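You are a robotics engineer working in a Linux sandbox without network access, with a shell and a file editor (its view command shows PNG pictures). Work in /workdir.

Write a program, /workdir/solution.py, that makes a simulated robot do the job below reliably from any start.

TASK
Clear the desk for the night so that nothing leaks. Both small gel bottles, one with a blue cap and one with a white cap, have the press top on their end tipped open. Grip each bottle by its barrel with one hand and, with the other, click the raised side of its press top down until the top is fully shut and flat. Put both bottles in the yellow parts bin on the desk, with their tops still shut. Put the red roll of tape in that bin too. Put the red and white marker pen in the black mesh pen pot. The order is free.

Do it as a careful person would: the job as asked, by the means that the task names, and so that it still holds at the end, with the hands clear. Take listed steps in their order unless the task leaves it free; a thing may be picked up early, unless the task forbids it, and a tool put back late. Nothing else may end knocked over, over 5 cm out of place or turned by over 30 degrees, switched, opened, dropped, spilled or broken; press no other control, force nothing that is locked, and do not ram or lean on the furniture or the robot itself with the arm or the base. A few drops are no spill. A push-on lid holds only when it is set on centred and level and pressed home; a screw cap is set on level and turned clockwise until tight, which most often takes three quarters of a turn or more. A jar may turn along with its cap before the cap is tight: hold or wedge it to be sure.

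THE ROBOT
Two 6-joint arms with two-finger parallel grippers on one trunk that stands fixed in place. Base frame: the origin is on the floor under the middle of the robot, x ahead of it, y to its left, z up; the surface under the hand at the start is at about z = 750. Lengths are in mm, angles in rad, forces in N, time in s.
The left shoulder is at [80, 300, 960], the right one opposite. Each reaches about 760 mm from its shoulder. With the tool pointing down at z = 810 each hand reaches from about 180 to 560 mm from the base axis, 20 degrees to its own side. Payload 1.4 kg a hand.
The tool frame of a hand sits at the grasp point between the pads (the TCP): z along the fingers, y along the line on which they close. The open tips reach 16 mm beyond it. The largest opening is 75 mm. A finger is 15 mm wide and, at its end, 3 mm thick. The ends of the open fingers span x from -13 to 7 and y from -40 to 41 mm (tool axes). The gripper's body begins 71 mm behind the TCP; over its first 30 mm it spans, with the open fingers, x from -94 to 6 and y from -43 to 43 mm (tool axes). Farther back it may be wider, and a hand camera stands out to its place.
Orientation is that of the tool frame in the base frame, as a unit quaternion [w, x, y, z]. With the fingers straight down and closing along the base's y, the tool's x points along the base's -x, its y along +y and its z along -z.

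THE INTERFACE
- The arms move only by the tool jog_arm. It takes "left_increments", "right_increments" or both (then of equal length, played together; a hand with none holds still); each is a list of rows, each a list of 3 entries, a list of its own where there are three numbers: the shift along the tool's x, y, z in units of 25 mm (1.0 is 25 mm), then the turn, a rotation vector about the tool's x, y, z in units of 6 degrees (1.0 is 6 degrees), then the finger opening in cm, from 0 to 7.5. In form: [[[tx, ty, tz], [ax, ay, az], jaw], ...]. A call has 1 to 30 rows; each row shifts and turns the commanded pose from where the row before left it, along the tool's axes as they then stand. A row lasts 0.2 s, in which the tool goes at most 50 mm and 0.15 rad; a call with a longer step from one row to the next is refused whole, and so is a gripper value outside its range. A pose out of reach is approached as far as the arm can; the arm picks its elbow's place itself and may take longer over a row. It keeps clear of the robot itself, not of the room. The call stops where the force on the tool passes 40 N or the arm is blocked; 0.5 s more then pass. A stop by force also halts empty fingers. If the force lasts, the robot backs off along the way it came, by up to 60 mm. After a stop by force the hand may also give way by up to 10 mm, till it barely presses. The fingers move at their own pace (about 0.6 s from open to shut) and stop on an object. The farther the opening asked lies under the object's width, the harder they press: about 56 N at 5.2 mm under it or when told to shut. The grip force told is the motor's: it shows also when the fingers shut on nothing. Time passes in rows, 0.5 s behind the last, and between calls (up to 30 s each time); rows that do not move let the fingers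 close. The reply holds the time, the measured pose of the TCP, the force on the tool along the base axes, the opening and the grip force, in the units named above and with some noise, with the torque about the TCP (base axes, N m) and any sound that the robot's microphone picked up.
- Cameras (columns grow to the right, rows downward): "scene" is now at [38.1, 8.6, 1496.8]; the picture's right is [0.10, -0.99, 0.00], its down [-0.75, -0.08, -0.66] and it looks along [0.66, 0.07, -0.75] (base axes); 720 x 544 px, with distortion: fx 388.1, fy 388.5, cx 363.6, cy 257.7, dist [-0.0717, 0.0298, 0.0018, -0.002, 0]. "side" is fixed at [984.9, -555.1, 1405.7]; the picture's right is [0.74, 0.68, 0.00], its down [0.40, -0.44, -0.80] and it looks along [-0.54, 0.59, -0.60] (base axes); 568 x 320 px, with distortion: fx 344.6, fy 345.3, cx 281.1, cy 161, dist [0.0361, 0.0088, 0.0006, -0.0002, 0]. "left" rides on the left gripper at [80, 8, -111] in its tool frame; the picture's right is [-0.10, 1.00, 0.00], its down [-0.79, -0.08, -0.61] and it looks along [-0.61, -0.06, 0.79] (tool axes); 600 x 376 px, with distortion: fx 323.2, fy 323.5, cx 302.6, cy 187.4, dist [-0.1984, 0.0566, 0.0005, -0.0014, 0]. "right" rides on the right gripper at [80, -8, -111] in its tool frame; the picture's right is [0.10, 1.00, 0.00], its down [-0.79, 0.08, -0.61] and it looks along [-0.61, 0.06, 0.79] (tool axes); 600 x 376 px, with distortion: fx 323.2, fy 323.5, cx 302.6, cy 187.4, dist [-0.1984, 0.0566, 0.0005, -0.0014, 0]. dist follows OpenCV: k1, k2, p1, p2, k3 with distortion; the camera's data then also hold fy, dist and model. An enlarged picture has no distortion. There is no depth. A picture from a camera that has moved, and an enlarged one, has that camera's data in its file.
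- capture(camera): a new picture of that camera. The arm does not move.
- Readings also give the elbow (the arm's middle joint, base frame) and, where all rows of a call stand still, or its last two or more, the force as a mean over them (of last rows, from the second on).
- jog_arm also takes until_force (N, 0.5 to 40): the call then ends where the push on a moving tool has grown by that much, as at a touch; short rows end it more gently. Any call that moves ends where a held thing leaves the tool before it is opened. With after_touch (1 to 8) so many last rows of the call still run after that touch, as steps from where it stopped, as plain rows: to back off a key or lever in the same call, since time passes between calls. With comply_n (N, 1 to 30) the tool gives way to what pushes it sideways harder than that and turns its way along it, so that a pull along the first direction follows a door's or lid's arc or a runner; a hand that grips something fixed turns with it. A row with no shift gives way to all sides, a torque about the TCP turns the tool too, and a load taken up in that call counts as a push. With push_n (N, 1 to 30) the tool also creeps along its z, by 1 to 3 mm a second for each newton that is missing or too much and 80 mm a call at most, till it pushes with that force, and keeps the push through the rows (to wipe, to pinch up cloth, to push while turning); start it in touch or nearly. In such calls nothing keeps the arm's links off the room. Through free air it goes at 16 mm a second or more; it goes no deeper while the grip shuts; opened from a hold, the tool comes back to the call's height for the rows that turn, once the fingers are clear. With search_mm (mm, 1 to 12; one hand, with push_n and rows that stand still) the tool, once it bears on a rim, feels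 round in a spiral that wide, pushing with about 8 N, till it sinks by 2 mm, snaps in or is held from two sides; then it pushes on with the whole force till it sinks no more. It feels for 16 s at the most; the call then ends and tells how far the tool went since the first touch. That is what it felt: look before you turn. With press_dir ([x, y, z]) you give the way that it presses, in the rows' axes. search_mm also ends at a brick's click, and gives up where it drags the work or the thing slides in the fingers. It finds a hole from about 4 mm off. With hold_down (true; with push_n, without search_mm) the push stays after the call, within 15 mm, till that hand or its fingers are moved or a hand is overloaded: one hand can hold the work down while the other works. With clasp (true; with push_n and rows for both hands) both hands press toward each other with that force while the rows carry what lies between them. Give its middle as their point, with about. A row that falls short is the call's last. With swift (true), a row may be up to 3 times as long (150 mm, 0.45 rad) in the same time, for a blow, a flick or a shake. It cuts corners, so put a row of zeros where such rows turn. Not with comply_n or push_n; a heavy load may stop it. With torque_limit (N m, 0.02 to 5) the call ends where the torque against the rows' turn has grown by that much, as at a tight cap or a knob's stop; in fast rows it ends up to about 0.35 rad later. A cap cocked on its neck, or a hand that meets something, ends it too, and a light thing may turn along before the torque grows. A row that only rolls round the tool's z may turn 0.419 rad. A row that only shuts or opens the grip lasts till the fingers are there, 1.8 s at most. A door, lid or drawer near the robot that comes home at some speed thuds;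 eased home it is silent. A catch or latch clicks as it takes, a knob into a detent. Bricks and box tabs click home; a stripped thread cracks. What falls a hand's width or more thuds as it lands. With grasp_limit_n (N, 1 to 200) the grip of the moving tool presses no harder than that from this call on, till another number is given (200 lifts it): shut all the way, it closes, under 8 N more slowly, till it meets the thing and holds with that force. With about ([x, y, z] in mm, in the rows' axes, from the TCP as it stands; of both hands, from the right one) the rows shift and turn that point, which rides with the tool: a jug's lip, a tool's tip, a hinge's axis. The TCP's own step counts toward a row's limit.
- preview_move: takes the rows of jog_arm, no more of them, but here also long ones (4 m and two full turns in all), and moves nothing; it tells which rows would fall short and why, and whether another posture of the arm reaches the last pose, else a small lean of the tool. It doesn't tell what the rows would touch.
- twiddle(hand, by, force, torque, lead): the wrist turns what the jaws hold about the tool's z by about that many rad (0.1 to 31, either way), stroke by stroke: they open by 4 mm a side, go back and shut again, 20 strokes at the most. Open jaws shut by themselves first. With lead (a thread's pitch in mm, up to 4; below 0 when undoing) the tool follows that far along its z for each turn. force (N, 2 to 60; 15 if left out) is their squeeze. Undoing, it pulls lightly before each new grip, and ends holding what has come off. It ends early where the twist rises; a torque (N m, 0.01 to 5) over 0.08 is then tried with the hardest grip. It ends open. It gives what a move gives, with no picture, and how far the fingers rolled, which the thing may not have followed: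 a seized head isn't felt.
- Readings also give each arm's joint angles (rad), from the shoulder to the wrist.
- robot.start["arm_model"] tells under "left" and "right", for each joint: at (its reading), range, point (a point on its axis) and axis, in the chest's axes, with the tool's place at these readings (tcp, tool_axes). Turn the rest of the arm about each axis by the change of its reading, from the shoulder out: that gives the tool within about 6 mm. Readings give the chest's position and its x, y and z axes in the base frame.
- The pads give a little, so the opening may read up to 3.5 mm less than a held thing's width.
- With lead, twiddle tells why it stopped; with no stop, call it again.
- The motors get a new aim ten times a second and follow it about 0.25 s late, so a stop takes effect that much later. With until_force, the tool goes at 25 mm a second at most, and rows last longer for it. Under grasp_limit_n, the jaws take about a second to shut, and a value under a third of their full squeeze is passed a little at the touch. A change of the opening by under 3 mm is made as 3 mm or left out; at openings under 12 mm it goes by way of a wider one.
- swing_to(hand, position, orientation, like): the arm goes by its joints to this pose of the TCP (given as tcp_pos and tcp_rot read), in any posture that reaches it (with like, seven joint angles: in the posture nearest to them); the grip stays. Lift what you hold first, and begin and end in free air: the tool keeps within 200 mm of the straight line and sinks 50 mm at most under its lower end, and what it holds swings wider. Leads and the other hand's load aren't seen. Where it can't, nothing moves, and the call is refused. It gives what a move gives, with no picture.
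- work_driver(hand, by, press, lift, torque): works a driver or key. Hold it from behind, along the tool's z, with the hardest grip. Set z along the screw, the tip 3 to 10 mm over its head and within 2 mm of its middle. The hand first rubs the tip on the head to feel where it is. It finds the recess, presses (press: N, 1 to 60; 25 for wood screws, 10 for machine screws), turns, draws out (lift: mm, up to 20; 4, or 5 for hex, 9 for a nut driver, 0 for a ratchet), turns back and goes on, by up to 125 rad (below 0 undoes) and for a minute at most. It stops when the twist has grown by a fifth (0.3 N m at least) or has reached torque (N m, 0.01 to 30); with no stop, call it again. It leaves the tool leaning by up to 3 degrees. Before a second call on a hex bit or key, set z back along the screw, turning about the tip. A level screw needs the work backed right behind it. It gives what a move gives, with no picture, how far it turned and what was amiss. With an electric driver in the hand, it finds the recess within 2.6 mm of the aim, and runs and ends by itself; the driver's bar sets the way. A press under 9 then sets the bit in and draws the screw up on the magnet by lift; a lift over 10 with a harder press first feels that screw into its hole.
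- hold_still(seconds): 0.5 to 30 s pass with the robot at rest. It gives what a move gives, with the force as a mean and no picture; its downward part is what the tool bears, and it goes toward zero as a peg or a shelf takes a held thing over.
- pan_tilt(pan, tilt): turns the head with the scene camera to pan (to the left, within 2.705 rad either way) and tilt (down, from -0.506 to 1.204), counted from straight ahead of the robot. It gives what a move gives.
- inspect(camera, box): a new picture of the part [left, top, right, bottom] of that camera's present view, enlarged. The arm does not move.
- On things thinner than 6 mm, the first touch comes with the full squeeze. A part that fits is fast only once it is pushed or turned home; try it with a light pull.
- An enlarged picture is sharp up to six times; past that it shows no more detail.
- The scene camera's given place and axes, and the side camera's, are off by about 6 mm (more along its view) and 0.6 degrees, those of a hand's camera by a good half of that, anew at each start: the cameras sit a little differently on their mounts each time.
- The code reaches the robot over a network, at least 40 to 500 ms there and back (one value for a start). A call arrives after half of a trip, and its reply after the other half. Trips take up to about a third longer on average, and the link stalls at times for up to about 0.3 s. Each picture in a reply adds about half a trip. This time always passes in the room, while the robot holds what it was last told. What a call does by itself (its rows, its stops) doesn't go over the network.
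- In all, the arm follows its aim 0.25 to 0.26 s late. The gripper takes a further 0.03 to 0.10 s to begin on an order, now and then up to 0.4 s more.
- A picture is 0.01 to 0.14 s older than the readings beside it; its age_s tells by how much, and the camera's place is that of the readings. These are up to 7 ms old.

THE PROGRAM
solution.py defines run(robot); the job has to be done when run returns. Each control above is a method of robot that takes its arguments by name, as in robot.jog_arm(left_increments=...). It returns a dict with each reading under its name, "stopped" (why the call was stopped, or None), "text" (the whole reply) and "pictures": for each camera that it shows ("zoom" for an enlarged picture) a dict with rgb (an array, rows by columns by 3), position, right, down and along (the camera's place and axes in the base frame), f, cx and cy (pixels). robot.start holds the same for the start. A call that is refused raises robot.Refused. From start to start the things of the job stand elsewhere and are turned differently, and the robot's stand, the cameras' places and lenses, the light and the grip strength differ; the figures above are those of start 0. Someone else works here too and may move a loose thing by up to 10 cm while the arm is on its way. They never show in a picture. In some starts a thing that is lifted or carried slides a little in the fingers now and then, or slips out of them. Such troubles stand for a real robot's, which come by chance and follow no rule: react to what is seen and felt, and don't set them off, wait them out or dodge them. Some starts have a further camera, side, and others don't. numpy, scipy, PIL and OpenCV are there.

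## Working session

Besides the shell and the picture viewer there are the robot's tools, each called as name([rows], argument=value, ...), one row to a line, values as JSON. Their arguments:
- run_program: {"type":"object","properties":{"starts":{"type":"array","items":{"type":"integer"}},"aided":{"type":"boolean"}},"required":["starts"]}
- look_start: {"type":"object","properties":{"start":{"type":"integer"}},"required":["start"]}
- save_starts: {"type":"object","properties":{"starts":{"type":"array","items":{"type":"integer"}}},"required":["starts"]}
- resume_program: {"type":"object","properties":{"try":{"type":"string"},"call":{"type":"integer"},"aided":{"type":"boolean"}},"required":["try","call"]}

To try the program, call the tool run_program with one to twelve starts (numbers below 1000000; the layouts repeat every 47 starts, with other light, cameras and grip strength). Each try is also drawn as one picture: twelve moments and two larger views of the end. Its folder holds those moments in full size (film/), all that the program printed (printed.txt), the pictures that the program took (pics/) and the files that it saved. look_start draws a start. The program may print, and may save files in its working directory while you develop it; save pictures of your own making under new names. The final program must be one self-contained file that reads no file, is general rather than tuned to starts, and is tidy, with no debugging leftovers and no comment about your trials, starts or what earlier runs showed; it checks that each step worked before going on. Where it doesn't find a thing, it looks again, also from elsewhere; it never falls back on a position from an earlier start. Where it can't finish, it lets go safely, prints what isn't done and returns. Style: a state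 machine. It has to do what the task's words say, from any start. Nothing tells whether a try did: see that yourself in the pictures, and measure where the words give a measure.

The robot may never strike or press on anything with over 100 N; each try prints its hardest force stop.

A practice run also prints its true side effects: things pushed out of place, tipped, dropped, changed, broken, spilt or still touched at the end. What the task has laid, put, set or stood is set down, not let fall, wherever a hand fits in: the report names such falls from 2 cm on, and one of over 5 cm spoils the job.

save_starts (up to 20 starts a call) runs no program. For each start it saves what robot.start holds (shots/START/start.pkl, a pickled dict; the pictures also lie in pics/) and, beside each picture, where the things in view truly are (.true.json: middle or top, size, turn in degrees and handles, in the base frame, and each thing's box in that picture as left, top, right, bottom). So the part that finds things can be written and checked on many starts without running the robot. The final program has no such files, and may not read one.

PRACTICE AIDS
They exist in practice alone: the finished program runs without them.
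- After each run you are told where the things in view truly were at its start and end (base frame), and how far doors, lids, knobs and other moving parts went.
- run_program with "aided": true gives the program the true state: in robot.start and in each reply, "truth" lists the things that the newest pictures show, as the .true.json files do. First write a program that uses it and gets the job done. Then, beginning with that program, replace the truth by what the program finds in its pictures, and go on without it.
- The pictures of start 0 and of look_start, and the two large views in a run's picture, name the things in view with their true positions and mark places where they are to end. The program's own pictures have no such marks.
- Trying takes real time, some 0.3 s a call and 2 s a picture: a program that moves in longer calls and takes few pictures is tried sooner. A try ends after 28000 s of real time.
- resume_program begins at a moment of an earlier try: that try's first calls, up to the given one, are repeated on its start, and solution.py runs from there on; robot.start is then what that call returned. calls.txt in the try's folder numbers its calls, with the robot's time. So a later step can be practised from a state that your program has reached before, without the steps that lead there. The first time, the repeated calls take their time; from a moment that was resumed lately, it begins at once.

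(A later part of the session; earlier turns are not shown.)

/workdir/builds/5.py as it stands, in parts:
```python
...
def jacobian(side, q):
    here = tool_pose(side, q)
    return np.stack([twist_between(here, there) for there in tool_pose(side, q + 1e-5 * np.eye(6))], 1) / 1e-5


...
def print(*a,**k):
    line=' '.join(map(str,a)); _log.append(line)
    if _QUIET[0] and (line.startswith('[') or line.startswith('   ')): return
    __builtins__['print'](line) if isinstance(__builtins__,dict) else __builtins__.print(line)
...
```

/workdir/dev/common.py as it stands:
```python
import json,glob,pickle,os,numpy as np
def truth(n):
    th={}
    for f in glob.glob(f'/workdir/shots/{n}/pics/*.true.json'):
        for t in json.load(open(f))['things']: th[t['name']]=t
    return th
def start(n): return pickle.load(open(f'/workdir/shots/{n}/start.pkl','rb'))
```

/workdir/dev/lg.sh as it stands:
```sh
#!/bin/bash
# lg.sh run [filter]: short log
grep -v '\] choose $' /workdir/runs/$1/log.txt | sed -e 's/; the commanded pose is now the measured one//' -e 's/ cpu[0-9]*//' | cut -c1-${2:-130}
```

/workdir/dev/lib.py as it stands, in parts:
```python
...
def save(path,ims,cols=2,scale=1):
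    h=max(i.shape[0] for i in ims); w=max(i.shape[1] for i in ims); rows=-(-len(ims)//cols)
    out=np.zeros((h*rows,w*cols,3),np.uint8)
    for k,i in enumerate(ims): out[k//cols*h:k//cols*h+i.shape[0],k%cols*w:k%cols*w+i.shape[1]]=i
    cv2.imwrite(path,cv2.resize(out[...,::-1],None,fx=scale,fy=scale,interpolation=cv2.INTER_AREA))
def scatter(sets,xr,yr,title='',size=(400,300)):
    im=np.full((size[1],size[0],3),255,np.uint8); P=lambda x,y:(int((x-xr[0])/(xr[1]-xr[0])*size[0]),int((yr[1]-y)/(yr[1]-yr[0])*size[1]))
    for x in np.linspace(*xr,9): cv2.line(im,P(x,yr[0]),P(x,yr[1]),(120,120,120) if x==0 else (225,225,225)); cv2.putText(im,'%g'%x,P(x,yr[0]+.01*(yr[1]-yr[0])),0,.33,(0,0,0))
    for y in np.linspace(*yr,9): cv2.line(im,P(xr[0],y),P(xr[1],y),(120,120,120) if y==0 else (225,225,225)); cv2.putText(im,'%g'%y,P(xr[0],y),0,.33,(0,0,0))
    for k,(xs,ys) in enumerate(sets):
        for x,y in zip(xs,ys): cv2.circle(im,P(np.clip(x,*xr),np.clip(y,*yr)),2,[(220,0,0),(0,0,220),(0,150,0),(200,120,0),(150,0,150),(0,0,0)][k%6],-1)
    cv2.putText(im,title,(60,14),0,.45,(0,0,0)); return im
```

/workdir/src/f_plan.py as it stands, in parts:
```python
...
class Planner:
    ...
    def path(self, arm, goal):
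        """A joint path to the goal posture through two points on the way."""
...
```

```bash
cd /workdir && cat > dev/p2.py <<'E'
import sys,pickle,numpy as np
sys.path.insert(0,'dev')
from lib import *
np.set_printoptions(precision=1,suppress=True,linewidth=220)
def load(d):
    f=open(d+'/rec.pkl','rb'); out=[]
    while 1:
        try: out.append(pickle.load(f))
        except EOFError: return out
R=load(sys.argv[1]); a,b=int(sys.argv[2]),int(sys.argv[3]); col=sys.argv[4]
tr={}
for i in range(0,b):
    n,kw,rep=R[i]
    if isinstance(rep,str):
        if i>=a: print(i,n,rep[:60], kw.get('position'))
        continue
    t=rep.get('truth') or {}
    if not isinstance(t,dict): t={x['name']:x for x in t}
    tr.update(t)
    if i<a: continue
    side=kw.get('hand') or ('left' if 'left_increments' in kw else 'right')
    top=[v for k,v in tr.items() if col in k and 'press' in k][0]
    bt=tr['hand gel bottle' if col=='blue' else 'nearly empty gel bottle']
    if side+'_tcp_pos' not in rep: print(i,n,top.get('now'),bt['centre'],bt['yaw']); continue
    print(i,n[:5],side,np.array(rep.get(side+'_tcp_pos')),'aim-read',np.array(kw['position'])-rep[side+'_tcp_pos'] if 'position' in kw else '', np.array(rep.get(side+'_force')),top.get('now'),bt['centre'],bt['yaw'],rep.get('stopped') or '','HEARD' if 'heard' in rep.get('text','') else '')
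E
python3 dev/p2.py runs/022_start8 155 210 white; python3 dev/p2.py runs/022_start8 254 310 white
```

```text
155 jog_a right [340.2  61.3 808.3] aim-read  [-3.9 -1.4  2.1] 20.0 [339.0, 63.0, 795.0] -54.0  
156 jog_a left [342.8  78.2 912.3] aim-read  [0.2 1.4 2.6] 20.0 [339.0, 63.0, 795.0] -54.0  
157 swing left [341.6  76.1 911. ] aim-read [ 0.1 -1.2 -1.6] [-2.4  1.7  0.1] 20.0 [339.0, 63.0, 795.0] -54.0  
158 swing left [342.8  75.6 893.9] aim-read [-1.7 -0.5 -3.9] [0.5 1.1 2.6] 20.0 [339.0, 63.0, 795.0] -54.0  
159 inspect 20.0 [339.0, 63.0, 795.0] -54.0
160 swing left [342.7  75.4 884.8] aim-read [-1.7 -0.2 -4. ] [0.5 1.8 2.1] 20.0 [339.0, 63.0, 795.0] -54.0  
161 swing left [343.3  77.  882.4] aim-read [-1.5 -0.2 -3. ] [1.  0.  2.4] 20.0 [339.0, 63.0, 795.0] -54.0  
162 swing left [342.6  75.3 880.2] aim-read [-2.5 -0.7 -3. ] [1.6 1.4 1.8] 20.0 [339.0, 63.0, 795.0] -54.0  
163 swing left [342.8  76.2 877.1] aim-read [ 0.1  0.5 -1.4] [3.3 0.  0.4] 20.0 [339.0, 63.0, 795.0] -54.0  
164 swing left [342.3  75.8 874. ] aim-read [-2.2 -0.4 -2.6] [-0.2  0.3  2.4] 20.0 [339.0, 63.0, 795.0] -54.0  
165 swing left [343.1  76.1 871.2] aim-read [-2.3 -0.3 -2.4] [-0.3 -0.3  1. ] 20.0 [339.0, 63.0, 795.0] -54.0  
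166 swing left [343.3  74.8 869.9] aim-read [-3.2 -0.  -4.3] [1.5 1.  3.3] 19.9 [339.0, 63.0, 795.0] -54.0  
167 swing left [343.   74.8 869.1] aim-read [-2.6  2.6 -6.3] [ 2.6 -0.9  2.2] 19.9 [339.0, 63.0, 795.0] -54.0  
168 swing left [343.3  74.8 868.8] aim-read [-1.3  3.9 -9. ] [-1.  -0.3  3.6] 19.9 [339.0, 63.0, 795.0] -54.0  
169 swing left [343.   75.3 868.3] aim-read [ -2.7   6.1 -12.6] [ 0.2 -0.5  3.9] 19.8 [339.0, 63.0, 795.0] -54.0  
170 swing left [342.   74.7 867. ] aim-read [ -2.7   7.6 -15.5] [-1.7 -0.6  4.3] 19.7 [339.0, 64.0, 795.0] -54.0  
171 swing left [340.8  74.6 865.9] aim-read [ -3.4  11.9 -20.6] [-1.1 -2.1  7. ] 19.7 [339.0, 64.0, 795.0] -54.0  
172 swing left [339.7  74.5 865.1] aim-read [ -3.6  15.2 -26.7] [-1.9 -2.7  7.5] 19.8 [339.0, 64.0, 795.0] -54.0  
173 swing left [339.4  73.8 864.5] aim-read [ -6.3  20.4 -34.5] [-3.3 -2.  10.1] 20.0 [340.0, 64.0, 795.0] -54.0  
174 swing left [337.4  71.8 867. ] aim-read [ 1.9  2.1 -3. ] [ 1.1 -1.1 -2.4] 20.0 [340.0, 64.0, 795.0] -54.0  
175 swing left [343.5  76.5 894.8] aim-read [2.  0.6 3.3] [-1.3  0.2 -2.9] 20.0 [340.0, 64.0, 795.0] -54.0  
176 inspect 20.0 [340.0, 64.0, 795.0] -54.0
177 swing left [344.6  77.3 883.9] aim-read [-1.   1.7 -3.9] [-0.6 -0.6  1.8] 20.0 [339.0, 64.0, 795.0] -54.0  
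178 swing left [342.1  77.1 879.8] aim-read [ 1.9 -0.1  0.3] [-4.   0.9  2.3] 20.0 [339.0, 64.0, 795.0] -54.0  
179 swing left [344.9  76.8 876.5] aim-read [-1.1  0.5 -1.8] [-0.4  0.1  2.8] 20.0 [339.0, 64.0, 795.0] -54.0  
180 swing left [343.8  77.2 873.2] aim-read [-0.8  0.7 -2.5] [-2.1  0.4  1.8] 20.0 [339.0, 64.0, 795.0] -54.0  
181 swing left [344.9  75.8 871.7] aim-read [-2.1  0.3 -3.9] [0.  0.2 1.6] 20.0 [339.0, 64.0, 795.0] -54.0  
182 swing left [344.4  77.2 869.9] aim-read [-0.1  1.3 -3.8] [-3.3  0.1  1.7] 20.0 [339.0, 64.0, 795.0] -54.0  
183 swing left [345.4  75.5 869.4] aim-read [-3.7  2.3 -7.4] [-1.9 -0.1  1.7] 19.9 [339.0, 64.0, 795.0] -54.0  
184 swing left [345.3  76.4 869. ] aim-read [ -3.9   5.7 -11.7] [-0.1 -1.7  3.2] 19.7 [339.0, 64.0, 795.0] -54.0  
185 swing left [345.1  75.7 868.6] aim-read [ -4.5   7.7 -15.2] [-1.2  0.1  3.8] 19.7 [339.0, 64.0, 795.0] -54.0  
186 swing left [343.1  76.7 867.3] aim-read [ -4.    9.7 -15.3] [ 0.7 -2.1  4.5] 19.4 [339.0, 64.0, 795.0] -54.0  
187 swing left [341.1  75.7 866.2] aim-read [ -3.4  13.4 -23.8] [-2.3 -1.9  7.5] 19.4 [339.0, 64.0, 795.0] -54.0  
188 swing left [340.8  75.9 865.4] aim-read [ -4.9  17.4 -29.8] [-2.9 -2.1  8.9] 19.5 [339.0, 64.0, 795.0] -54.0  
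189 swing left [340.3  75.  864.7] aim-read [ -6.6  23.1 -38.5] [-3.6 -2.4 11.7] 20.0 [339.0, 64.0, 795.0] -54.0  
190 swing left [338.6  73.4 867.3] aim-read [ 2.3  1.7 -2.5] [-1.6 -1.1 -1.5] 20.0 [340.0, 64.0, 795.0] -54.0  
191 swing left [342.   75.9 894.5] aim-read [ 1.5 -1.4  2.9] [ 0.2  1.6 -1.7] 20.0 [340.0, 64.0, 795.0] -54.0  
192 inspect 20.0 [340.0, 64.0, 795.0] -54.0
193 swing left [341.6  74.3 885. ] aim-read [-2.4 -0.3 -4.8] [0.6 1.1 1.9] 20.0 [339.0, 64.0, 795.0] -54.0  
194 swing left [340.7  74.5 881.9] aim-read [-2.5 -0.5 -3. ] [ 3.9 -0.1  1.2] 20.0 [339.0, 64.0, 795.0] -54.0  
195 swing left [340.7  74.8 878.5] aim-read [-1.4 -0.3 -3.2] [-0.1  0.   1.3] 20.0 [339.0, 64.0, 795.0] -54.0  
196 swing left [342.1  74.4 876.7] aim-read [ 0.5 -0.5 -0.9] [-1.2 -0.1  1.9] 20.0 [339.0, 64.0, 795.0] -54.0  
197 swing left [340.5  74.  873.7] aim-read [-2.2 -0.4 -3.3] [0.7 0.4 1.4] 20.0 [339.0, 64.0, 795.0] -54.0  
198 swing left [340.7  75.5 870.7] aim-read [ 0.4 -0.4 -1.1] [-3.9 -0.5  1.2] 20.0 [339.0, 64.0, 795.0] -54.0  
199 swing left [340.   73.8 868.4] aim-read [ 1.6 -1.8 -0.9] [-5.2  1.8  2.7] 20.0 [339.0, 64.0, 795.0] -54.0  
200 swing left [342.9  73.5 868.2] aim-read [ 0.9  1.9 -4.3] [-1.5  0.2  3.1] 20.0 [339.0, 64.0, 795.0] -54.0  
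201 swing left [341.3  74.  867.6] aim-read [-2.6  3.9 -6.2] [2.6 0.1 0.8] 20.0 [339.0, 64.0, 795.0] -54.0  
202 swing left [341.2  73.6 867.2] aim-read [ -1.7   4.8 -10.9] [-1.5 -0.2  3.7] 20.0 [339.0, 64.0, 795.0] -54.0  
203 swing left [340.4  73.9 866. ] aim-read [ -1.7   7.7 -14.2] [-1.2 -0.9  3.4] 20.0 [339.0, 64.0, 795.0] -54.0  
204 swing left [340.2  73.1 865.3] aim-read [ -2.2  10.7 -18.7] [-3.7 -0.3  3.7] 20.0 [339.0, 64.0, 795.0] -54.0  
205 swing left [339.4  73.9 865. ] aim-read [ -3.2  13.6 -22.4] [ 0.5 -1.8  4.8] 20.0 [339.0, 65.0, 795.0] -54.0  
206 swing left [338.2  73.  864. ] aim-read [ -3.5  18.3 -31.2] [-2.2 -1.6  8. ] 19.8 [339.0, 65.0, 795.0] -54.0  
207 swing left [338.1  73.8 863.8] aim-read [ -5.7  22.7 -35.5] [-0.4 -2.8  8.1] 20.0 [339.0, 65.0, 795.0] -54.0  
208 swing left [337.   71.8 866.4] aim-read [ 1.1  1.7 -2.2] [-2.5 -1.5  0.7] 20.0 [339.0, 65.0, 795.0] -54.0  
209 swing left [336.5  71.6 866.5] aim-read [ 0.6  0.5 -0.4] [ 0.5 -0.2 -0.6] 20.0 [339.0, 65.0, 795.0] -54.0  
254 jog_a right [339.9  61.5 808.5] aim-read  [ 0.4 -0.3  1.1] 20.0 [339.0, 65.0, 795.0] -54.0  
255 jog_a left [341.4  76.7 912.6] aim-read  [0.4 1.6 2.1] 20.0 [338.0, 65.0, 795.0] -54.0  
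256 swing left [342.8  77.6 911.3] aim-read [-0.9  0.  -1.8] [-1.  -0.1  2. ] 20.0 [338.0, 65.0, 795.0] -54.0  
257 swing left [341.3  76.3 894.7] aim-read [-2.4 -1.  -4.2] [-0.9  0.4  3. ] 20.0 [338.0, 65.0, 795.0] -54.0  
258 inspect 20.0 [338.0, 65.0, 795.0] -54.0
259 swing left [342.7  77.3 883.7] aim-read [-1.5  0.5 -2.6] [0.2 0.  2. ] 20.0 [338.0, 65.0, 795.0] -54.0  
260 swing left [341.7  76.1 881.2] aim-read [-1.7 -0.4 -3.4] [1.6 0.5 2. ] 20.0 [338.0, 65.0, 795.0] -54.0  
261 swing left [342.5  77.4 878.8] aim-read [-1.1  0.1 -3.5] [ 0.4 -0.5  1.7] 20.0 [338.0, 65.0, 795.0] -54.0  
262 swing left [341.8  76.  875.9] aim-read [ 0.4 -0.8 -1.4] [-1.5  1.5  1.3] 20.0 [338.0, 65.0, 795.0] -54.0  
263 swing left [343.1  76.8 872.8] aim-read [-1.   1.3 -3.5] [-3.9 -0.8  1.1] 20.0 [338.0, 65.0, 795.0] -54.0  
264 swing left [342.3  76.3 870.9] aim-read [-2.8 -0.4 -3.6] [0.5 0.  1.7] 20.0 [338.0, 65.0, 795.0] -54.0  
265 swing left [343.4  76.7 870.3] aim-read [-2.4  1.9 -6.5] [ 2.5 -1.2  1.2] 20.0 [338.0, 65.0, 795.0] -54.0  
266 swing left [341.3  75.4 869.6] aim-read [-3.8  2.9 -9.6] [0.7 0.  2.3] 20.0 [338.0, 65.0, 795.0] -54.0  
267 swing left [341.4  76.2 869. ] aim-read [ -2.2   5.8 -11.9] [ 0.3 -0.8  2.6] 19.9 [338.0, 65.0, 795.0] -54.0  
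268 swing left [341.6  75.9 868.5] aim-read [ -1.    6.8 -14.5] [-2.3  0.9  4.9] 19.9 [338.0, 65.0, 794.0] -54.0  
269 swing left [340.   75.5 867.1] aim-read [ -0.3   9.8 -18.4] [-0.3 -0.2  3.4] 19.5 [338.0, 65.0, 794.0] -54.0  
270 swing left [340.3  75.7 866.9] aim-read [  0.6  12.3 -21.3] [-1.9 -1.3  3.5] 19.5 [338.0, 65.0, 794.0] -54.0  
271 swing left [339.9  76.2 866.4] aim-read [ -2.8  16.6 -30.8] [-3.  -1.3  9.9] 19.5 [338.0, 65.0, 794.0] -54.0  
272 swing left [338.4  74.6 868.4] aim-read [ 2.   1.6 -1.8] [-1.3 -0.2 -0.5] 19.6 [339.0, 65.0, 795.0] -54.0  
273 swing left [342.6  77.3 893.8] aim-read [2.8 0.4 3.4] [ 1.  -1.1 -4.5] 19.7 [338.0, 65.0, 795.0] -54.0  
274 inspect 19.7 [338.0, 65.0, 795.0] -54.0
275 swing left [342.8  77.3 883.5] aim-read [-0.1  1.2 -4. ] [-5.   0.4  1.1] 19.7 [338.0, 65.0, 795.0] -54.0  
276 swing left [344.2  77.4 880.6] aim-read [ 2.1  0.5 -0.5] [-1.6 -0.2  1.2] 19.8 [338.0, 65.0, 795.0] -54.0  
277 swing left [345.2  77.8 879.4] aim-read [-0.7  0.8 -3.4] [ 0.3 -0.4  1.6] 19.8 [338.0, 65.0, 795.0] -54.0  
278 swing left [343.6  78.1 875.3] aim-read [-1.6  0.3 -2.5] [ 2.  -0.7  0.4] 19.8 [338.0, 65.0, 795.0] -54.0  
279 swing left [343.6  77.5 872.6] aim-read [-1.   0.3 -3. ] [-0.2  0.6  1.2] 19.8 [338.0, 65.0, 795.0] -54.0  
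280 swing left [343.1  78.  870.7] aim-read [ 1.3  0.6 -2.7] [-3.4  0.1  1.7] 19.8 [338.0, 65.0, 795.0] -54.0  
281 swing left [344.4  77.1 870.1] aim-read [-0.5  1.5 -6.2] [-1.2  0.2  2.5] 19.8 [338.0, 65.0, 795.0] -54.0  
282 swing left [345.6  76.9 870.3] aim-read [ -2.7   3.7 -10. ] [ 1.7 -0.5  2.9] 19.8 [338.0, 65.0, 795.0] -54.0  
283 swing left [344.2  77.2 869.7] aim-read [ -2.7   5.8 -10.3] [ 0.8 -2.7  3.1] 19.8 [338.0, 65.0, 795.0] -54.0  
284 swing left [342.6  77.  868.5] aim-read [ -2.7   8.  -16.3] [-5.1 -0.9  4.7] 19.7 [338.0, 65.0, 795.0] -54.0  
285 swing left [341.5  76.6 867.5] aim-read [ -0.3  10.4 -19.7] [-4.7 -2.7  5.8] 19.7 [338.0, 65.0, 794.0] -54.0  
286 swing left [342.4  76.6 867.4] aim-read [ -0.8  13.4 -24. ] [-2.3 -0.9  6.3] 19.7 [338.0, 65.0, 794.0] -54.0  
287 swing left [342.1  77.3 866.7] aim-read [ -3.9  17.3 -33.2] [-2.8 -1.1 10.2] 18.6 [338.0, 66.0, 794.0] -54.0  
288 swing left [340.3  75.7 869.2] aim-read [ 1.5  1.5 -2.6] [ 1.9  0.2 -0.3] 20.0 [338.0, 66.0, 795.0] -54.0  
289 swing left [342.1  76.6 894.5] aim-read [ 1.7 -1.1  2.9] [-1.1  1.1 -3. ] 20.0 [338.0, 66.0, 795.0] -54.0  
290 inspect 20.0 [338.0, 66.0, 795.0] -54.0
291 swing left [341.3  75.9 885. ] aim-read [-2.  -0.6 -5.2] [0.5 1.6 2.5] 20.0 [338.0, 66.0, 795.0] -54.0  
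292 swing left [340.1  75.9 881.5] aim-read [ 0.5 -0.2 -0.9] [-2.6  0.1  0.8] 20.0 [338.0, 66.0, 795.0] -54.0  
293 swing left [341.3  76.6 877.6] aim-read [-1.6 -0.1 -2.7] [-1.6  0.1  2.8] 20.0 [338.0, 66.0, 795.0] -54.0  
294 swing left [340.5  75.1 874. ] aim-read [-2.2 -0.5 -3.1] [0.8 1.6 2.3] 20.0 [338.0, 66.0, 795.0] -54.0  
295 swing left [340.9  76.3 869.6] aim-read [-1.   0.5 -2.1] [-1.8 -0.2  2.7] 20.0 [338.0, 66.0, 795.0] -54.0  
296 swing left [341.6  74.5 869.5] aim-read [-3.4  0.6 -6.4] [ 0.4 -0.1  3.6] 20.0 [338.0, 66.0, 795.0] -54.0  
297 swing left [342.2  75.1 869. ] aim-read [-2.7  4.  -9.6] [ 0.2 -0.4  3.2] 20.0 [338.0, 66.0, 795.0] -54.0  
298 swing left [340.8  75.5 868.6] aim-read [-2.4  4.7 -8.5] [ 1.3 -1.8  1.8] 20.0 [338.0, 66.0, 795.0] -54.0  
299 swing left [338.6  74.8 867.4] aim-read [ -3.    6.5 -14. ] [1.2 0.  3.9] 20.0 [338.0, 66.0, 795.0] -54.0  
300 swing left [337.7  75.3 866.3] aim-read [  1.    9.1 -18.8] [-4.3 -1.   5.9] 19.7 [338.0, 66.0, 795.0] -54.0  
301 swing left [338.1  75.  866.1] aim-read [  0.1  11.7 -24.4] [-3.9 -0.9  6.4] 19.2 [338.0, 66.0, 794.0] -54.0  
302 swing left [339.   74.  865.6] aim-read [ -2.4  16.7 -31.1] [-3.8 -1.5  9.8] 16.3 [338.0, 66.0, 794.0] -54.0  
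303 swing left [338.7  75.6 865.7] aim-read [ -3.3  20.3 -34. ] [-1.2 -2.6  7.3] 16.4 [338.0, 66.0, 794.0] -54.0  
304 swing left [337.5  73.8 868.3] aim-read [ 1.   1.8 -2.8] [ 1.  -0.1  1.2] 16.4 [338.0, 66.0, 795.0] -54.0  
305 swing left [337.1  73.3 868.3] aim-read [ 0.1  0.5 -0.2] [-0.4  0.   0.4] 16.4 [338.0, 66.0, 795.0] -54.0  
306 jog_a left [337.   73.4 868.3] aim-read  [-1.1 -0.8  0.2] 20.0 [338.0, 66.0, 795.0] -54.0  HEARD
307 swing left [332.   71.8 883.2] aim-read [-2.1  0.2  0.4] [ 4.   1.2 -3.3] 20.0 [338.0, 66.0, 795.0] -54.0  
308 swing left [326.   71.5 897.7] aim-read [-2.7  0.1 -0.8] [ 4.   0.3 -1.8] 20.0 [338.0, 66.0, 795.0] -54.0  
309 swing left [319.5  71.4 910.4] aim-read [-2.8 -0.2 -0.2] [ 1.6 -0.2 -2. ] 20.0 [338.0, 66.0, 795.0] -54.0  
```

```bash
cd /workdir && dev/lg.sh 022_start6 170 | grep -v refused | grep -E "choose|press|trouble|click" | head -60; python3 dev/p2.py runs/022_start8 348 366 white; python3 dev/p2.py runs/022_start8 450 484 blue
```

```text
[28-28 t66] choose Slide left rim bin cost 112 at [809.2 266. ] -> [710.2 197. ]
[52-52 t119] choose Move left wall tape cost 78 at [470.9 209.9] -> InBin [698.8 239.6 770.8]
trouble: the left arm was stopped: stopped (left hand): the held thing left the tool
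[82-82 t149] choose Move left wall tape cost 76 at [473.4 209.2] -> InBin [704.  233.3 770. ]
[119-119 t193] choose Move left cap white bottle cost 54 at [536.3 154.4] -> OnDesk [496.2 152.4 794.5]
[146-146 t230] choose Station left barrel white bottle cost 26 at [493.8 152.9]
[156-172 t265] press bl:-4,-1/17(1.14) wh:-2,-0/-10(1.68) ta:-2,-1 ma:-1,-1/-1 po:-2,-1 bi:-3,-2/0 w25.2
trouble: it found no way there; nothing moved
[205-205 t311] choose Move left cap white bottle cost 45 at [494.7 152.7] -> OnDesk [486.3 164.4 794.5]
[233-233 t349] choose Station left barrel white bottle cost 25 at [487.3 163. ]
      [256] heard: click
[242-257 t382] press bl:-3,-1/7(1.11) wh:-2,1/0 ta:-3,-1 ma:-1,-1/-1 po:-2,-1 bi:-4,-2/-0 w24.1
[269-269 t399] choose Move left cap white bottle cost 45 at [486.6 162.3] -> InBin [676.1 270.4 798.5]
[306-306 t442] choose Move right cap blue bottle cost 70 at [702.5 -84.5] -> OnDesk [486.3 164.4 794.5]
trouble: the right arm was stopped: stopped in row 5 (right hand): the held thing left the tool
[341-341 t510] choose Move right cap blue bottle cost 63 at [657.8  -7.9] -> OnDesk [486.6 163.  794.5]
[373-373 t552] choose Station left barrel blue bottle cost 26 at [488.2 168.2]
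[382-396 t583] press bl:-1,1/-6(0.56) wh:-1,-1 ta:-3,0 ma:-1,-0/-1 po:-2,-0 bi:-4,-1/-0 w25.1
trouble: it found no way there; nothing moved
[429-429 t632] choose Station left barrel blue bottle cost 25 at [486.9 167.5]
[441-457 t667] press bl:-2,1/-5(0.51) wh:-1,-0 ta:-3,0 ma:-1,-0/-1 po:-2,0 bi:-4,-1/-0 w24.8
trouble: it found no way there; nothing moved
[490-490 t718] choose Station left barrel blue bottle cost 25 at [487.7 166.8]
[500-516 t751] press bl:-2,1/-4(0.43) wh:-1,-0 ta:-3,0 ma:-1,-0/-1 po:-2,-0 bi:-4,-1/-0 w24.8
trouble: it found no way there; nothing moved
[549-549 t794] choose Move left cap blue bottle cost 43 at [488.5 166.8] -> OnDesk [486.6 163.  794.5]
[576-576 t828] choose Station left barrel blue bottle cost 24 at [487.  162.1]
[585-604 t863] press bl:-3,1/5(1.06) wh:-1,-0 ta:-3,0 ma:-1,-0/-1 po:-2,-0 bi:-4,-1/-0 w24.8
trouble: it found no way there; nothing moved
[637-637 t910] choose Station left barrel blue bottle cost 49 at [486.9 160.8]
[647-659 t938] press bl:-2,-1/-14(0.57) wh:-1,-0 ta:-3,0 ma:-1,-0/-1 po:-2,-0 bi:-4,-1/-0 w25.3
trouble: it found no way there; nothing moved
[692-692 t986] choose Station left barrel blue bottle cost 39 at [485.6 160.4]
[702-718 t1020] press bl:-2,-0/-3(0.43) wh:-1,-0 ta:-3,0 ma:-1,-0/-1 po:-2,-0 bi:-4,-1/-0 w24.4
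trouble: it found no way there; nothing moved
[751-751 t1066] choose Station left barrel blue bottle cost 38 at [484.7 159.9]
[760-776 t1097] press bl:-1,1/-2(0.62) wh:-1,-0 ta:-3,0 ma:-1,-0/-1 po:-2,-0 bi:-4,-1/-0 w24.3
trouble: it found no way there; nothing moved
[809-809 t1144] choose Station left barrel blue bottle cost 38 at [484.6 158.7]
[819-834 t1174] press bl:-2,0/-2(0.42) wh:-1,-0 ta:-3,0 ma:-1,-0/-1 po:-2,-0 bi:-4,-1/-0 w24.3
trouble: it found no way there; nothing moved
[867-867 t1221] choose Station left barrel blue bottle cost 47 at [485.3 157.8]
[877-889 t1250] press bl:-2,-1/-11(0.51) wh:-1,-0 ta:-3,0 ma:-1,-0/-1 po:-2,-0 bi:-4,-1/-0 w25.3
trouble: it found no way there; nothing moved
[922-922 t1299] choose Station left barrel blue bottle cost 46 at [484.3 158.1]
[932-939 t1325] press bl:-2,-0/-11(0.47) wh:-1,-0 ta:-3,0 ma:-1,-0/-1 po:-2,-1 bi:-5,-1/-0 w25.2
trouble: it found no way there; nothing moved
[972-972 t1375] choose Station left barrel blue bottle cost 46 at [484.  157.6]
[982-995 t1404] press bl:-2,0/-10(0.36) wh:-1,-0 ta:-3,0 ma:-1,-0/-1 po:-2,-1 bi:-5,-1/-0 w25.2
trouble: it found no way there; nothing moved
[1028-1028 t1449] choose Station left barrel blue bottle cost 37 at [483.8 157.6]
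[1039-1053 t1484] press bl:-2,1/-11(0.52) wh:-1,-0 ta:-4,0 ma:-1,-0/-1 po:-3,-1 bi:-5,-1/-0 w24.3
trouble: it found no way there; nothing moved
[1090-1090 t1539] choose Station left barrel blue bottle cost 37 at [482.5 157.7]
[1100-1115 t1572] press bl:-2,0/-1(0.42) wh:-2,-0 ta:-4,0 ma:-1,-0/-1 po:-3,-1 bi:-5,-1/-0 w24.3
trouble: it found no way there; nothing moved
348 jog_a right [338.9  63.6 810.4] aim-read  [ 2.  -0.1  0. ] 20.0 [338.0, 66.0, 795.0] -54.0  
349 jog_a left [341.6  81.1 912.2] aim-read  [ 1.6 -0.1 -0.9] 20.0 [337.0, 66.0, 795.0] -54.0  
350 swing left [340.5  82.3 913.8] aim-read [0.  0.4 1.7] [ 5.8  0.5 -1.1] 20.0 [337.0, 66.0, 795.0] -54.0  
351 swing left [339.5  81.4 892. ] aim-read [-1.6  0.5 -4.4] [-0.4  1.2  1.7] 20.0 [337.0, 66.0, 795.0] -54.0  
352 inspect 20.0 [337.0, 66.0, 795.0] -54.0
353 swing left [339.8  82.8 884.3] aim-read [-1.3  0.3 -3.4] [1.1 0.  1.5] 20.0 [337.0, 66.0, 795.0] -54.0  
354 swing left [338.1  82.  880.4] aim-read [-0.6 -0.  -2.3] [-2.2  0.6  2.5] 20.0 [337.0, 66.0, 795.0] -54.0  
355 swing left [340.6  82.7 877.4] aim-read [-0.8  0.3 -2.2] [-1.9 -0.2  2.1] 20.0 [337.0, 66.0, 795.0] -54.0  
356 swing left [339.8  82.4 873.3] aim-read [ 1.6 -0.9  0.3] [-2.4 -0.5  0. ] 20.0 [337.0, 66.0, 795.0] -54.0  
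357 swing left [340.5  81.8 870.7] aim-read [-2.   1.3 -3. ] [2.6 0.4 0.1] 20.0 [337.0, 66.0, 795.0] -54.0  
358 swing left [340.9  82.3 870. ] aim-read [-2.6  1.2 -5.8] [-0.5 -1.8  3.8] 20.0 [337.0, 66.0, 795.0] -54.0  
359 swing left [340.7  81.9 869. ] aim-read [-3.4  1.5 -7.5] [ 0.  -0.1  4. ] 19.5 [337.0, 66.0, 795.0] -54.0  
360 swing left [340.8  82.1 868.9] aim-read [ -3.7   3.3 -10.9] [-1.5 -0.4  3.9] 19.5 [337.0, 66.0, 795.0] -54.0  
361 swing left [340.3  82.1 868.5] aim-read [ -6.2   5.6 -15.6] [-1.7 -0.9  4.9] 19.5 [337.0, 66.0, 795.0] -54.0  
362 swing left [340.5  82.5 868. ] aim-read [ -7.6   7.7 -19.2] [-0.5 -1.6  4.5] 19.2 [337.0, 66.0, 795.0] -54.0  
363 swing left [339.3  82.8 865.2] aim-read [ -8.9   9.1 -21.8] [-2.5  0.   7.1] -0.0 [337.0, 66.0, 795.0] -54.0  HEARD
364 swing left [339.   82.  867.2] aim-read [ 0.6  1.2 -2.4] [ 2.4  0.3 -0.1] -0.0 [337.0, 66.0, 795.0] -54.0  
365 swing left [339.6  82.4 886.2] aim-read [2.4 0.3 3.5] [ 0.1 -1.1 -1.5] 0.0 [337.0, 66.0, 795.0] -54.0  
450 jog_a right [355.4  36.3 808.5] aim-read  [ 1.  -0.3  1.1] 20.0 [355.0, 37.0, 795.0] -57.0  
451 jog_a left [364.3  52.2 914.1] aim-read  [-1.4 -1.8  2.5] 20.0 [354.0, 37.0, 795.0] -57.0  
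452 swing left [361.6  50.4 912.9] aim-read [-1.9 -1.5  3.4] [ 3.2  0.3 -1.6] 20.0 [354.0, 37.0, 795.0] -57.0  
453 swing left [361.   50.4 896.3] aim-read [-2.7 -1.1 -4.1] [0.5 0.5 3.1] 20.0 [354.0, 37.0, 795.0] -57.0  
454 inspect 20.0 [354.0, 37.0, 795.0] -57.0
455 swing left [359.8  50.6 886. ] aim-read [-2.1 -1.1 -3.3] [-1.4  1.   2.3] 20.0 [354.0, 37.0, 795.0] -57.0  
456 swing left [360.3  51.3 882.1] aim-read [ 1.  -1.6 -0.3] [-3.2  1.1  0.7] 20.0 [354.0, 37.0, 795.0] -57.0  
457 swing left [361.4  49.8 879.6] aim-read [-3.4 -0.3 -4.1] [ 3.1 -0.2  1.2] 20.0 [354.0, 37.0, 795.0] -57.0  
458 swing left [358.9  51.9 875.4] aim-read [-3.3 -0.7 -3.1] [ 2.3 -0.3  1.2] 20.0 [354.0, 37.0, 795.0] -57.0  
459 swing left [359.7  49.4 873.2] aim-read [-1.7 -0.2 -4. ] [0.1 0.5 0.7] 20.0 [354.0, 37.0, 795.0] -57.0  
460 swing left [360.3  50.1 872.2] aim-read [-1.   1.8 -5.5] [-1.9  0.3  2.8] 19.9 [354.0, 37.0, 795.0] -57.0  
461 swing left [360.2  49.7 872. ] aim-read [-2.2  3.  -9.1] [-0.8  1.3  2.8] 19.7 [354.0, 37.0, 795.0] -57.0  
462 swing left [360.6  50.  871.6] aim-read [ -2.9   5.  -11.6] [ 0.5 -1.   3.4] 19.4 [354.0, 37.0, 795.0] -57.0  
463 swing left [357.7  49.9 870.2] aim-read [ -4.    6.6 -15.6] [-3.  -0.4  5.3] 19.4 [354.0, 37.0, 795.0] -57.0  
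464 swing left [359.5  49.3 869.6] aim-read [  1.2   8.9 -16.9] [-5.7  0.1  4.2] 19.4 [354.0, 38.0, 795.0] -57.0  
465 swing left [356.8  50.3 868.6] aim-read [ -2.5  13.1 -19.8] [ 3.8 -2.8  3.4] 19.4 [354.0, 38.0, 794.0] -57.0  
466 swing left [357.9  48.5 867.9] aim-read [ -0.2  17.1 -29.1] [-2.7 -1.1  6.7] 19.4 [355.0, 38.0, 794.0] -58.0  
467 swing left [356.9  49.8 867.2] aim-read [ -3.9  22.  -34.2] [-3.6 -3.2  8.5] 19.5 [355.0, 38.0, 794.0] -58.0  
468 swing left [355.8  48.  869.5] aim-read [ 0.9  1.9 -2.9] [-0.6  0.8  0.6] 19.6 [355.0, 38.0, 795.0] -58.0  
469 swing left [360.1  49.6 895.5] aim-read [ 1.7 -0.4  4. ] [ 4.1 -0.4 -3.1] 19.6 [355.0, 38.0, 795.0] -58.0  
470 inspect 19.6 [355.0, 38.0, 795.0] -58.0
471 swing left [362.5  51.8 887.2] aim-read [-0.4  2.1 -6.1] [ 1.5 -1.7  2.3] 19.7 [355.0, 38.0, 795.0] -58.0  
472 swing left [360.9  51.5 883.7] aim-read [-1.1  0.3 -3. ] [-2.6  0.7  1.8] 19.7 [355.0, 38.0, 795.0] -58.0  
473 swing left [361.9  51.9 880.6] aim-read [-1.5  0.5 -4. ] [-1.8 -0.9  2.4] 19.8 [355.0, 38.0, 795.0] -58.0  
474 swing left [360.8  51.7 877.4] aim-read [-1.4  0.1 -3. ] [ 0.3 -0.1  0.6] 19.8 [355.0, 38.0, 795.0] -58.0  
475 swing left [361.7  51.5 876.2] aim-read [-0.4  1.7 -4.2] [-0.9  0.   1.5] 19.8 [355.0, 38.0, 795.0] -57.0  
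476 swing left [360.8  51.3 872.3] aim-read [-1.3  1.2 -3.8] [ 1.5 -0.3  1.5] 19.8 [355.0, 38.0, 795.0] -57.0  
477 swing left [361.7  51.3 872. ] aim-read [-1.1  2.4 -6.7] [-2.4 -0.4  1.9] 19.8 [355.0, 38.0, 795.0] -57.0  
478 swing left [361.   50.8 871.1] aim-read [-0.7  4.3 -9.3] [-3.3 -0.6  4. ] 19.6 [354.0, 38.0, 795.0] -57.0  
479 swing left [361.9  50.7 871.3] aim-read [ -1.4   6.5 -11.5] [-1.9 -1.3  3.2] 19.5 [354.0, 38.0, 795.0] -57.0  
480 swing left [360.9  50.9 871. ] aim-read [ -2.    8.1 -12.3] [ 1.2 -1.4  2.5] 19.4 [354.0, 38.0, 794.0] -57.0  
481 swing left [360.6  51.2 869.8] aim-read [ -3.1  11.  -20.2] [-0.7 -2.2  5.5] 18.8 [354.0, 38.0, 794.0] -57.0  
482 swing left [359.5  51.4 868.3] aim-read [ -3.7  13.8 -25.1] [ 0.3 -1.9  5.2] 0.0 [354.0, 38.0, 794.0] -57.0  HEARD
483 swing left [358.2  49.4 869.9] aim-read [ 1.6  2.1 -1.7] [-2.2  1.3 -0.1] -0.0 [354.0, 38.0, 794.0] -57.0  
```

```bash
cd /workdir && cat dev/replay.py; cat dev/lib.py; cat dev/fake.py | head -80; cat dev/dry.py
```

```text
# replay a recorded try offline: python3 dev/replay.py runs/NNN_startS [own]  (own: use the try's own source)
import sys,pickle,glob,os,numpy as np,cv2
def load(d):
    f=open(glob.glob(d+'/**/rec.pkl',recursive=True)[0],'rb'); out=[]; pics=sorted(glob.glob(d+'/pics/*.png'),key=lambda p:int(os.path.basename(p).split('_')[0])); pics=[p for p in pics if '/000_' not in p]
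    while 1:
        try: name,kw,rep=pickle.load(f)
        except EOFError: return out
        if isinstance(rep,dict) and rep.get('pictures'):
            for k,p in rep['pictures'].items(): p['file']=d+'/pics/000_%s.png'%k if name=='start' else pics.pop(0); p['rgb']=cv2.imread(p['file'])[...,::-1].copy()
        out.append((name,kw,rep))
class End(BaseException): pass
class Replay:
    replay=1
    class Refused(Exception): pass
    def __init__(s,d,upto=10**9): s.log=load(d); s.start=s.log[0][2]; s.i=0; s.upto=upto
    def __getattr__(s,name):
        def call(**kw):
            s.i+=1
            if s.i>=len(s.log) or s.i>s.upto: raise End('end at %d'%s.i)
            n,k,rep=s.log[s.i]
            if n!=name: raise End('diverged at %d: %s, was %s'%(s.i,name,n))
            if isinstance(rep,str): raise s.Refused(rep)
            return rep
        return call
def replay(d,upto=10**9,src=None,pre=None):
    """returns (namespace, job)"""
    ns={}
    if src: exec(compile(open(src).read(),src,'exec'),ns)
    else:
        for f in sorted(glob.glob('/workdir/src/*.py'))+['/workdir/dev/hook.py']: exec(compile(open(f).read(),f,'exec'),ns)
    init=ns['Job'].__init__
    def keep(self,r): init(self,r); ns['job']=self
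    ns['Job'].__init__=keep
    if pre: pre(ns)
    try: ns['run'](Replay(d,upto))
    except End as e: print(e)
    return ns,ns['job']
if __name__=='__main__': replay(sys.argv[1],src=sys.argv[2] if len(sys.argv)>2 else None)
import sys,time,pickle,glob,os; sys.path.insert(0,'/workdir/dev')
for f in sorted(glob.glob('/workdir/src/*.py')): exec(compile(open(f).read(),f,'exec'))
np.set_printoptions(precision=1,suppress=True,linewidth=220); rad=np.radians
TRUE={'blue bottle':'hand gel bottle','white bottle':'nearly empty gel bottle','tape':'insulating tape','marker':'marker pen','pot':'pen pot','bin':'parts bin'}
def TH(t): return t if isinstance(t,dict) else {x['name']:x for x in t}
def draw(view,w,extra=()):
    im=view.rgb.copy(); im[view.open<.5]=im[view.open<.5]//2+np.array([0,0,60],np.uint8)
    for t in w.standing():
        if view.depth(t.pose[:3,3])<40: continue
        sp,n,c=outline(view,t.parts_at(t.pose),t.pose)
        for u,v in view.project(carry(t.pose,sp)):
            if abs(u)<3000 and abs(v)<3000: cv2.circle(im,(int(u+.5),int(v+.5)),1,(0,255,0) if t.seen else (255,0,255),-1)
    for parts,pose in extra:
        sp,n,c=outline(view,parts,pose)
        for u,v in view.project(carry(pose,sp)): cv2.circle(im,(int(u+.5),int(v+.5)),1,(0,255,255),-1)
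    return im
def save(path,ims,cols=2,scale=1):
    h=max(i.shape[0] for i in ims); w=max(i.shape[1] for i in ims); rows=-(-len(ims)//cols)
    out=np.zeros((h*rows,w*cols,3),np.uint8)
    for k,i in enumerate(ims): out[k//cols*h:k//cols*h+i.shape[0],k%cols*w:k%cols*w+i.shape[1]]=i
    cv2.imwrite(path,cv2.resize(out[...,::-1],None,fx=scale,fy=scale,interpolation=cv2.INTER_AREA))
def scatter(sets,xr,yr,title='',size=(400,300)):
    im=np.full((size[1],size[0],3),255,np.uint8); P=lambda x,y:(int((x-xr[0])/(xr[1]-xr[0])*size[0]),int((yr[1]-y)/(yr[1]-yr[0])*size[1]))
    for x in np.linspace(*xr,9): cv2.line(im,P(x,yr[0]),P(x,yr[1]),(120,120,120) if x==0 else (225,225,225)); cv2.putText(im,'%g'%x,P(x,yr[0]+.01*(yr[1]-yr[0])),0,.33,(0,0,0))
    for y in np.linspace(*yr,9): cv2.line(im,P(xr[0],y),P(xr[1],y),(120,120,120) if y==0 else (225,225,225)); cv2.putText(im,'%g'%y,P(xr[0],y),0,.33,(0,0,0))
    for k,(xs,ys) in enumerate(sets):
        for x,y in zip(xs,ys): cv2.circle(im,P(np.clip(x,*xr),np.clip(y,*yr)),2,[(220,0,0),(0,0,220),(0,150,0),(200,120,0),(150,0,150),(0,0,0)][k%6],-1)
    cv2.putText(im,title,(60,14),0,.45,(0,0,0)); return im
exec(open('/workdir/dev/lib.py').read())
from common import truth,start
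class R: pass
PARKQ={s:joints_for(s,frame([380,400*SIDE[s],1060],pointing(rad(15)*SIDE[s],rad(35)))) for s in SIDE}
def true_pose(t,kind): return frame(t['centre'][:2]+[DESK+REST_HEIGHT[kind]],spin('z',rad(t['yaw'])))
def setup(n):
    r=R(); r.start=start(n); w=World(r); tr=truth(n)
    for k,t in w.things.items(): t.pose=true_pose(tr[TRUE[k]],t.kind); t.home=t.pose
    w.settle(w.view(r.start['pictures']['scene'],'scene'))
    for s,a in w.arms.items(): a.read=PARKQ[s]
    return w,Planner(w)
def reachable(side):
    def wish(pose):
        d=shoulder(side)[:2]-pose[:,:2,3]; D=np.linalg.norm(d,axis=1); psi=np.arccos(np.clip((-pose[:,:2,1]*d).sum(1)/D,-1,1))
        return 1.5*np.maximum(D-np.interp(psi,[.5,1.05,1.5],[660,620,585]),0)
    return wish
# strategy dry run: plans are taken as done
exec(open('/workdir/dev/fake.py').read())
for n in map(int,sys.argv[1:]):
    w,P=setup(n); S=Strategy(w,P); t0=time.time(); log=[]; dead=0
    while S.left_to_do() and len(log)<25:
        p=S.next_plan()
        if not p:
            log.append('DEAD'); dead+=1; S.most_fall=min(S.most_fall+12,38)
            if dead>2: break
            continue
        t=p.thing; tag=t.name[:2]+p.arm.side[0].upper()
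        if isinstance(p,Station): t.shut=True; log.append('%s!%.0f'%(tag,p.cost))
        elif isinstance(p,Slide): t.handled+=1; log.append('%s~%.0f(%.0f)'%(tag,p.cost,displacement(t.home,p.track[-1])[0])); w.put(t,p.track[-1],1,.1)
        else: t.handled+=1; w.set_down(t,p.rest,p.spot.container); log.append('%s%s%.0f'%(tag,('>' if t.inside else '.')+'a'*(p.hold is ACROSS),p.cost))
    print(n,' '.join(log),S.left_to_do() or '','%.0fs'%(time.time()-t0),flush=True)
```

```bash
cd /workdir && cat > dev/k1.py <<'E'
exec(open('/workdir/dev/lib.py').read())
def load(d):
    f=open(d+'/rec.pkl','rb'); out=[]
    while 1:
        try: out.append(pickle.load(f))
        except EOFError: return out
X=[];Y=[]
for d in ['runs/022_start8','runs/022_start7','runs/022_start6']:
    for n,kw,rep in load(d):
        if n!='swing_to' or isinstance(rep,str): continue
        s=kw['hand']; aim=np.delete(kw['like'],2); q=np.delete(rep[s+'_joint angles'],2)
        J=jacobian(s,q); w=np.r_[rep[s+'_force'],1000*np.array(rep[s+'_ft_torque'])]
        X.append(aim-q); Y.append(-J.T@w/1000)
X=np.array(X);Y=np.array(Y)
np.set_printoptions(precision=2)
for j in range(6):
    A=np.c_[X[:,j],np.ones(len(X))]; c=np.linalg.lstsq(A,Y[:,j],rcond=None)[0]
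    print(j,c,np.std(Y[:,j]-A@c),np.std(Y[:,j]),np.abs(X[:,j]).max())
save('view/m.png',[scatter([(X[:,j],Y[:,j])],(-.08,.08),(-6,6) if j<3 else (-1.6,1.6),str(j)) for j in range(6)],3)
E
OMP_NUM_THREADS=1 python3 dev/k1.py
```

```text
0 [56.17 -0.01] 0.7675730315012064 0.7916876797424324 0.01765872243028549
1 [40.17 -0.06] 0.7101074558948449 0.9417683574734352 0.05948221818496824
2 [48.03 -0.03] 1.0549210982915913 1.140203854869703 0.061842695494227606
3 [ 6.39 -0.03] 0.8747997988177774 0.8768484177069237 0.06502886875907635
4 [12.1  -0.03] 0.3984031670947674 0.44516015195869757 0.14867168536093334
5 [2.12 0.  ] 0.18075164619668038 0.18104588546152908 0.02287980446044724
```

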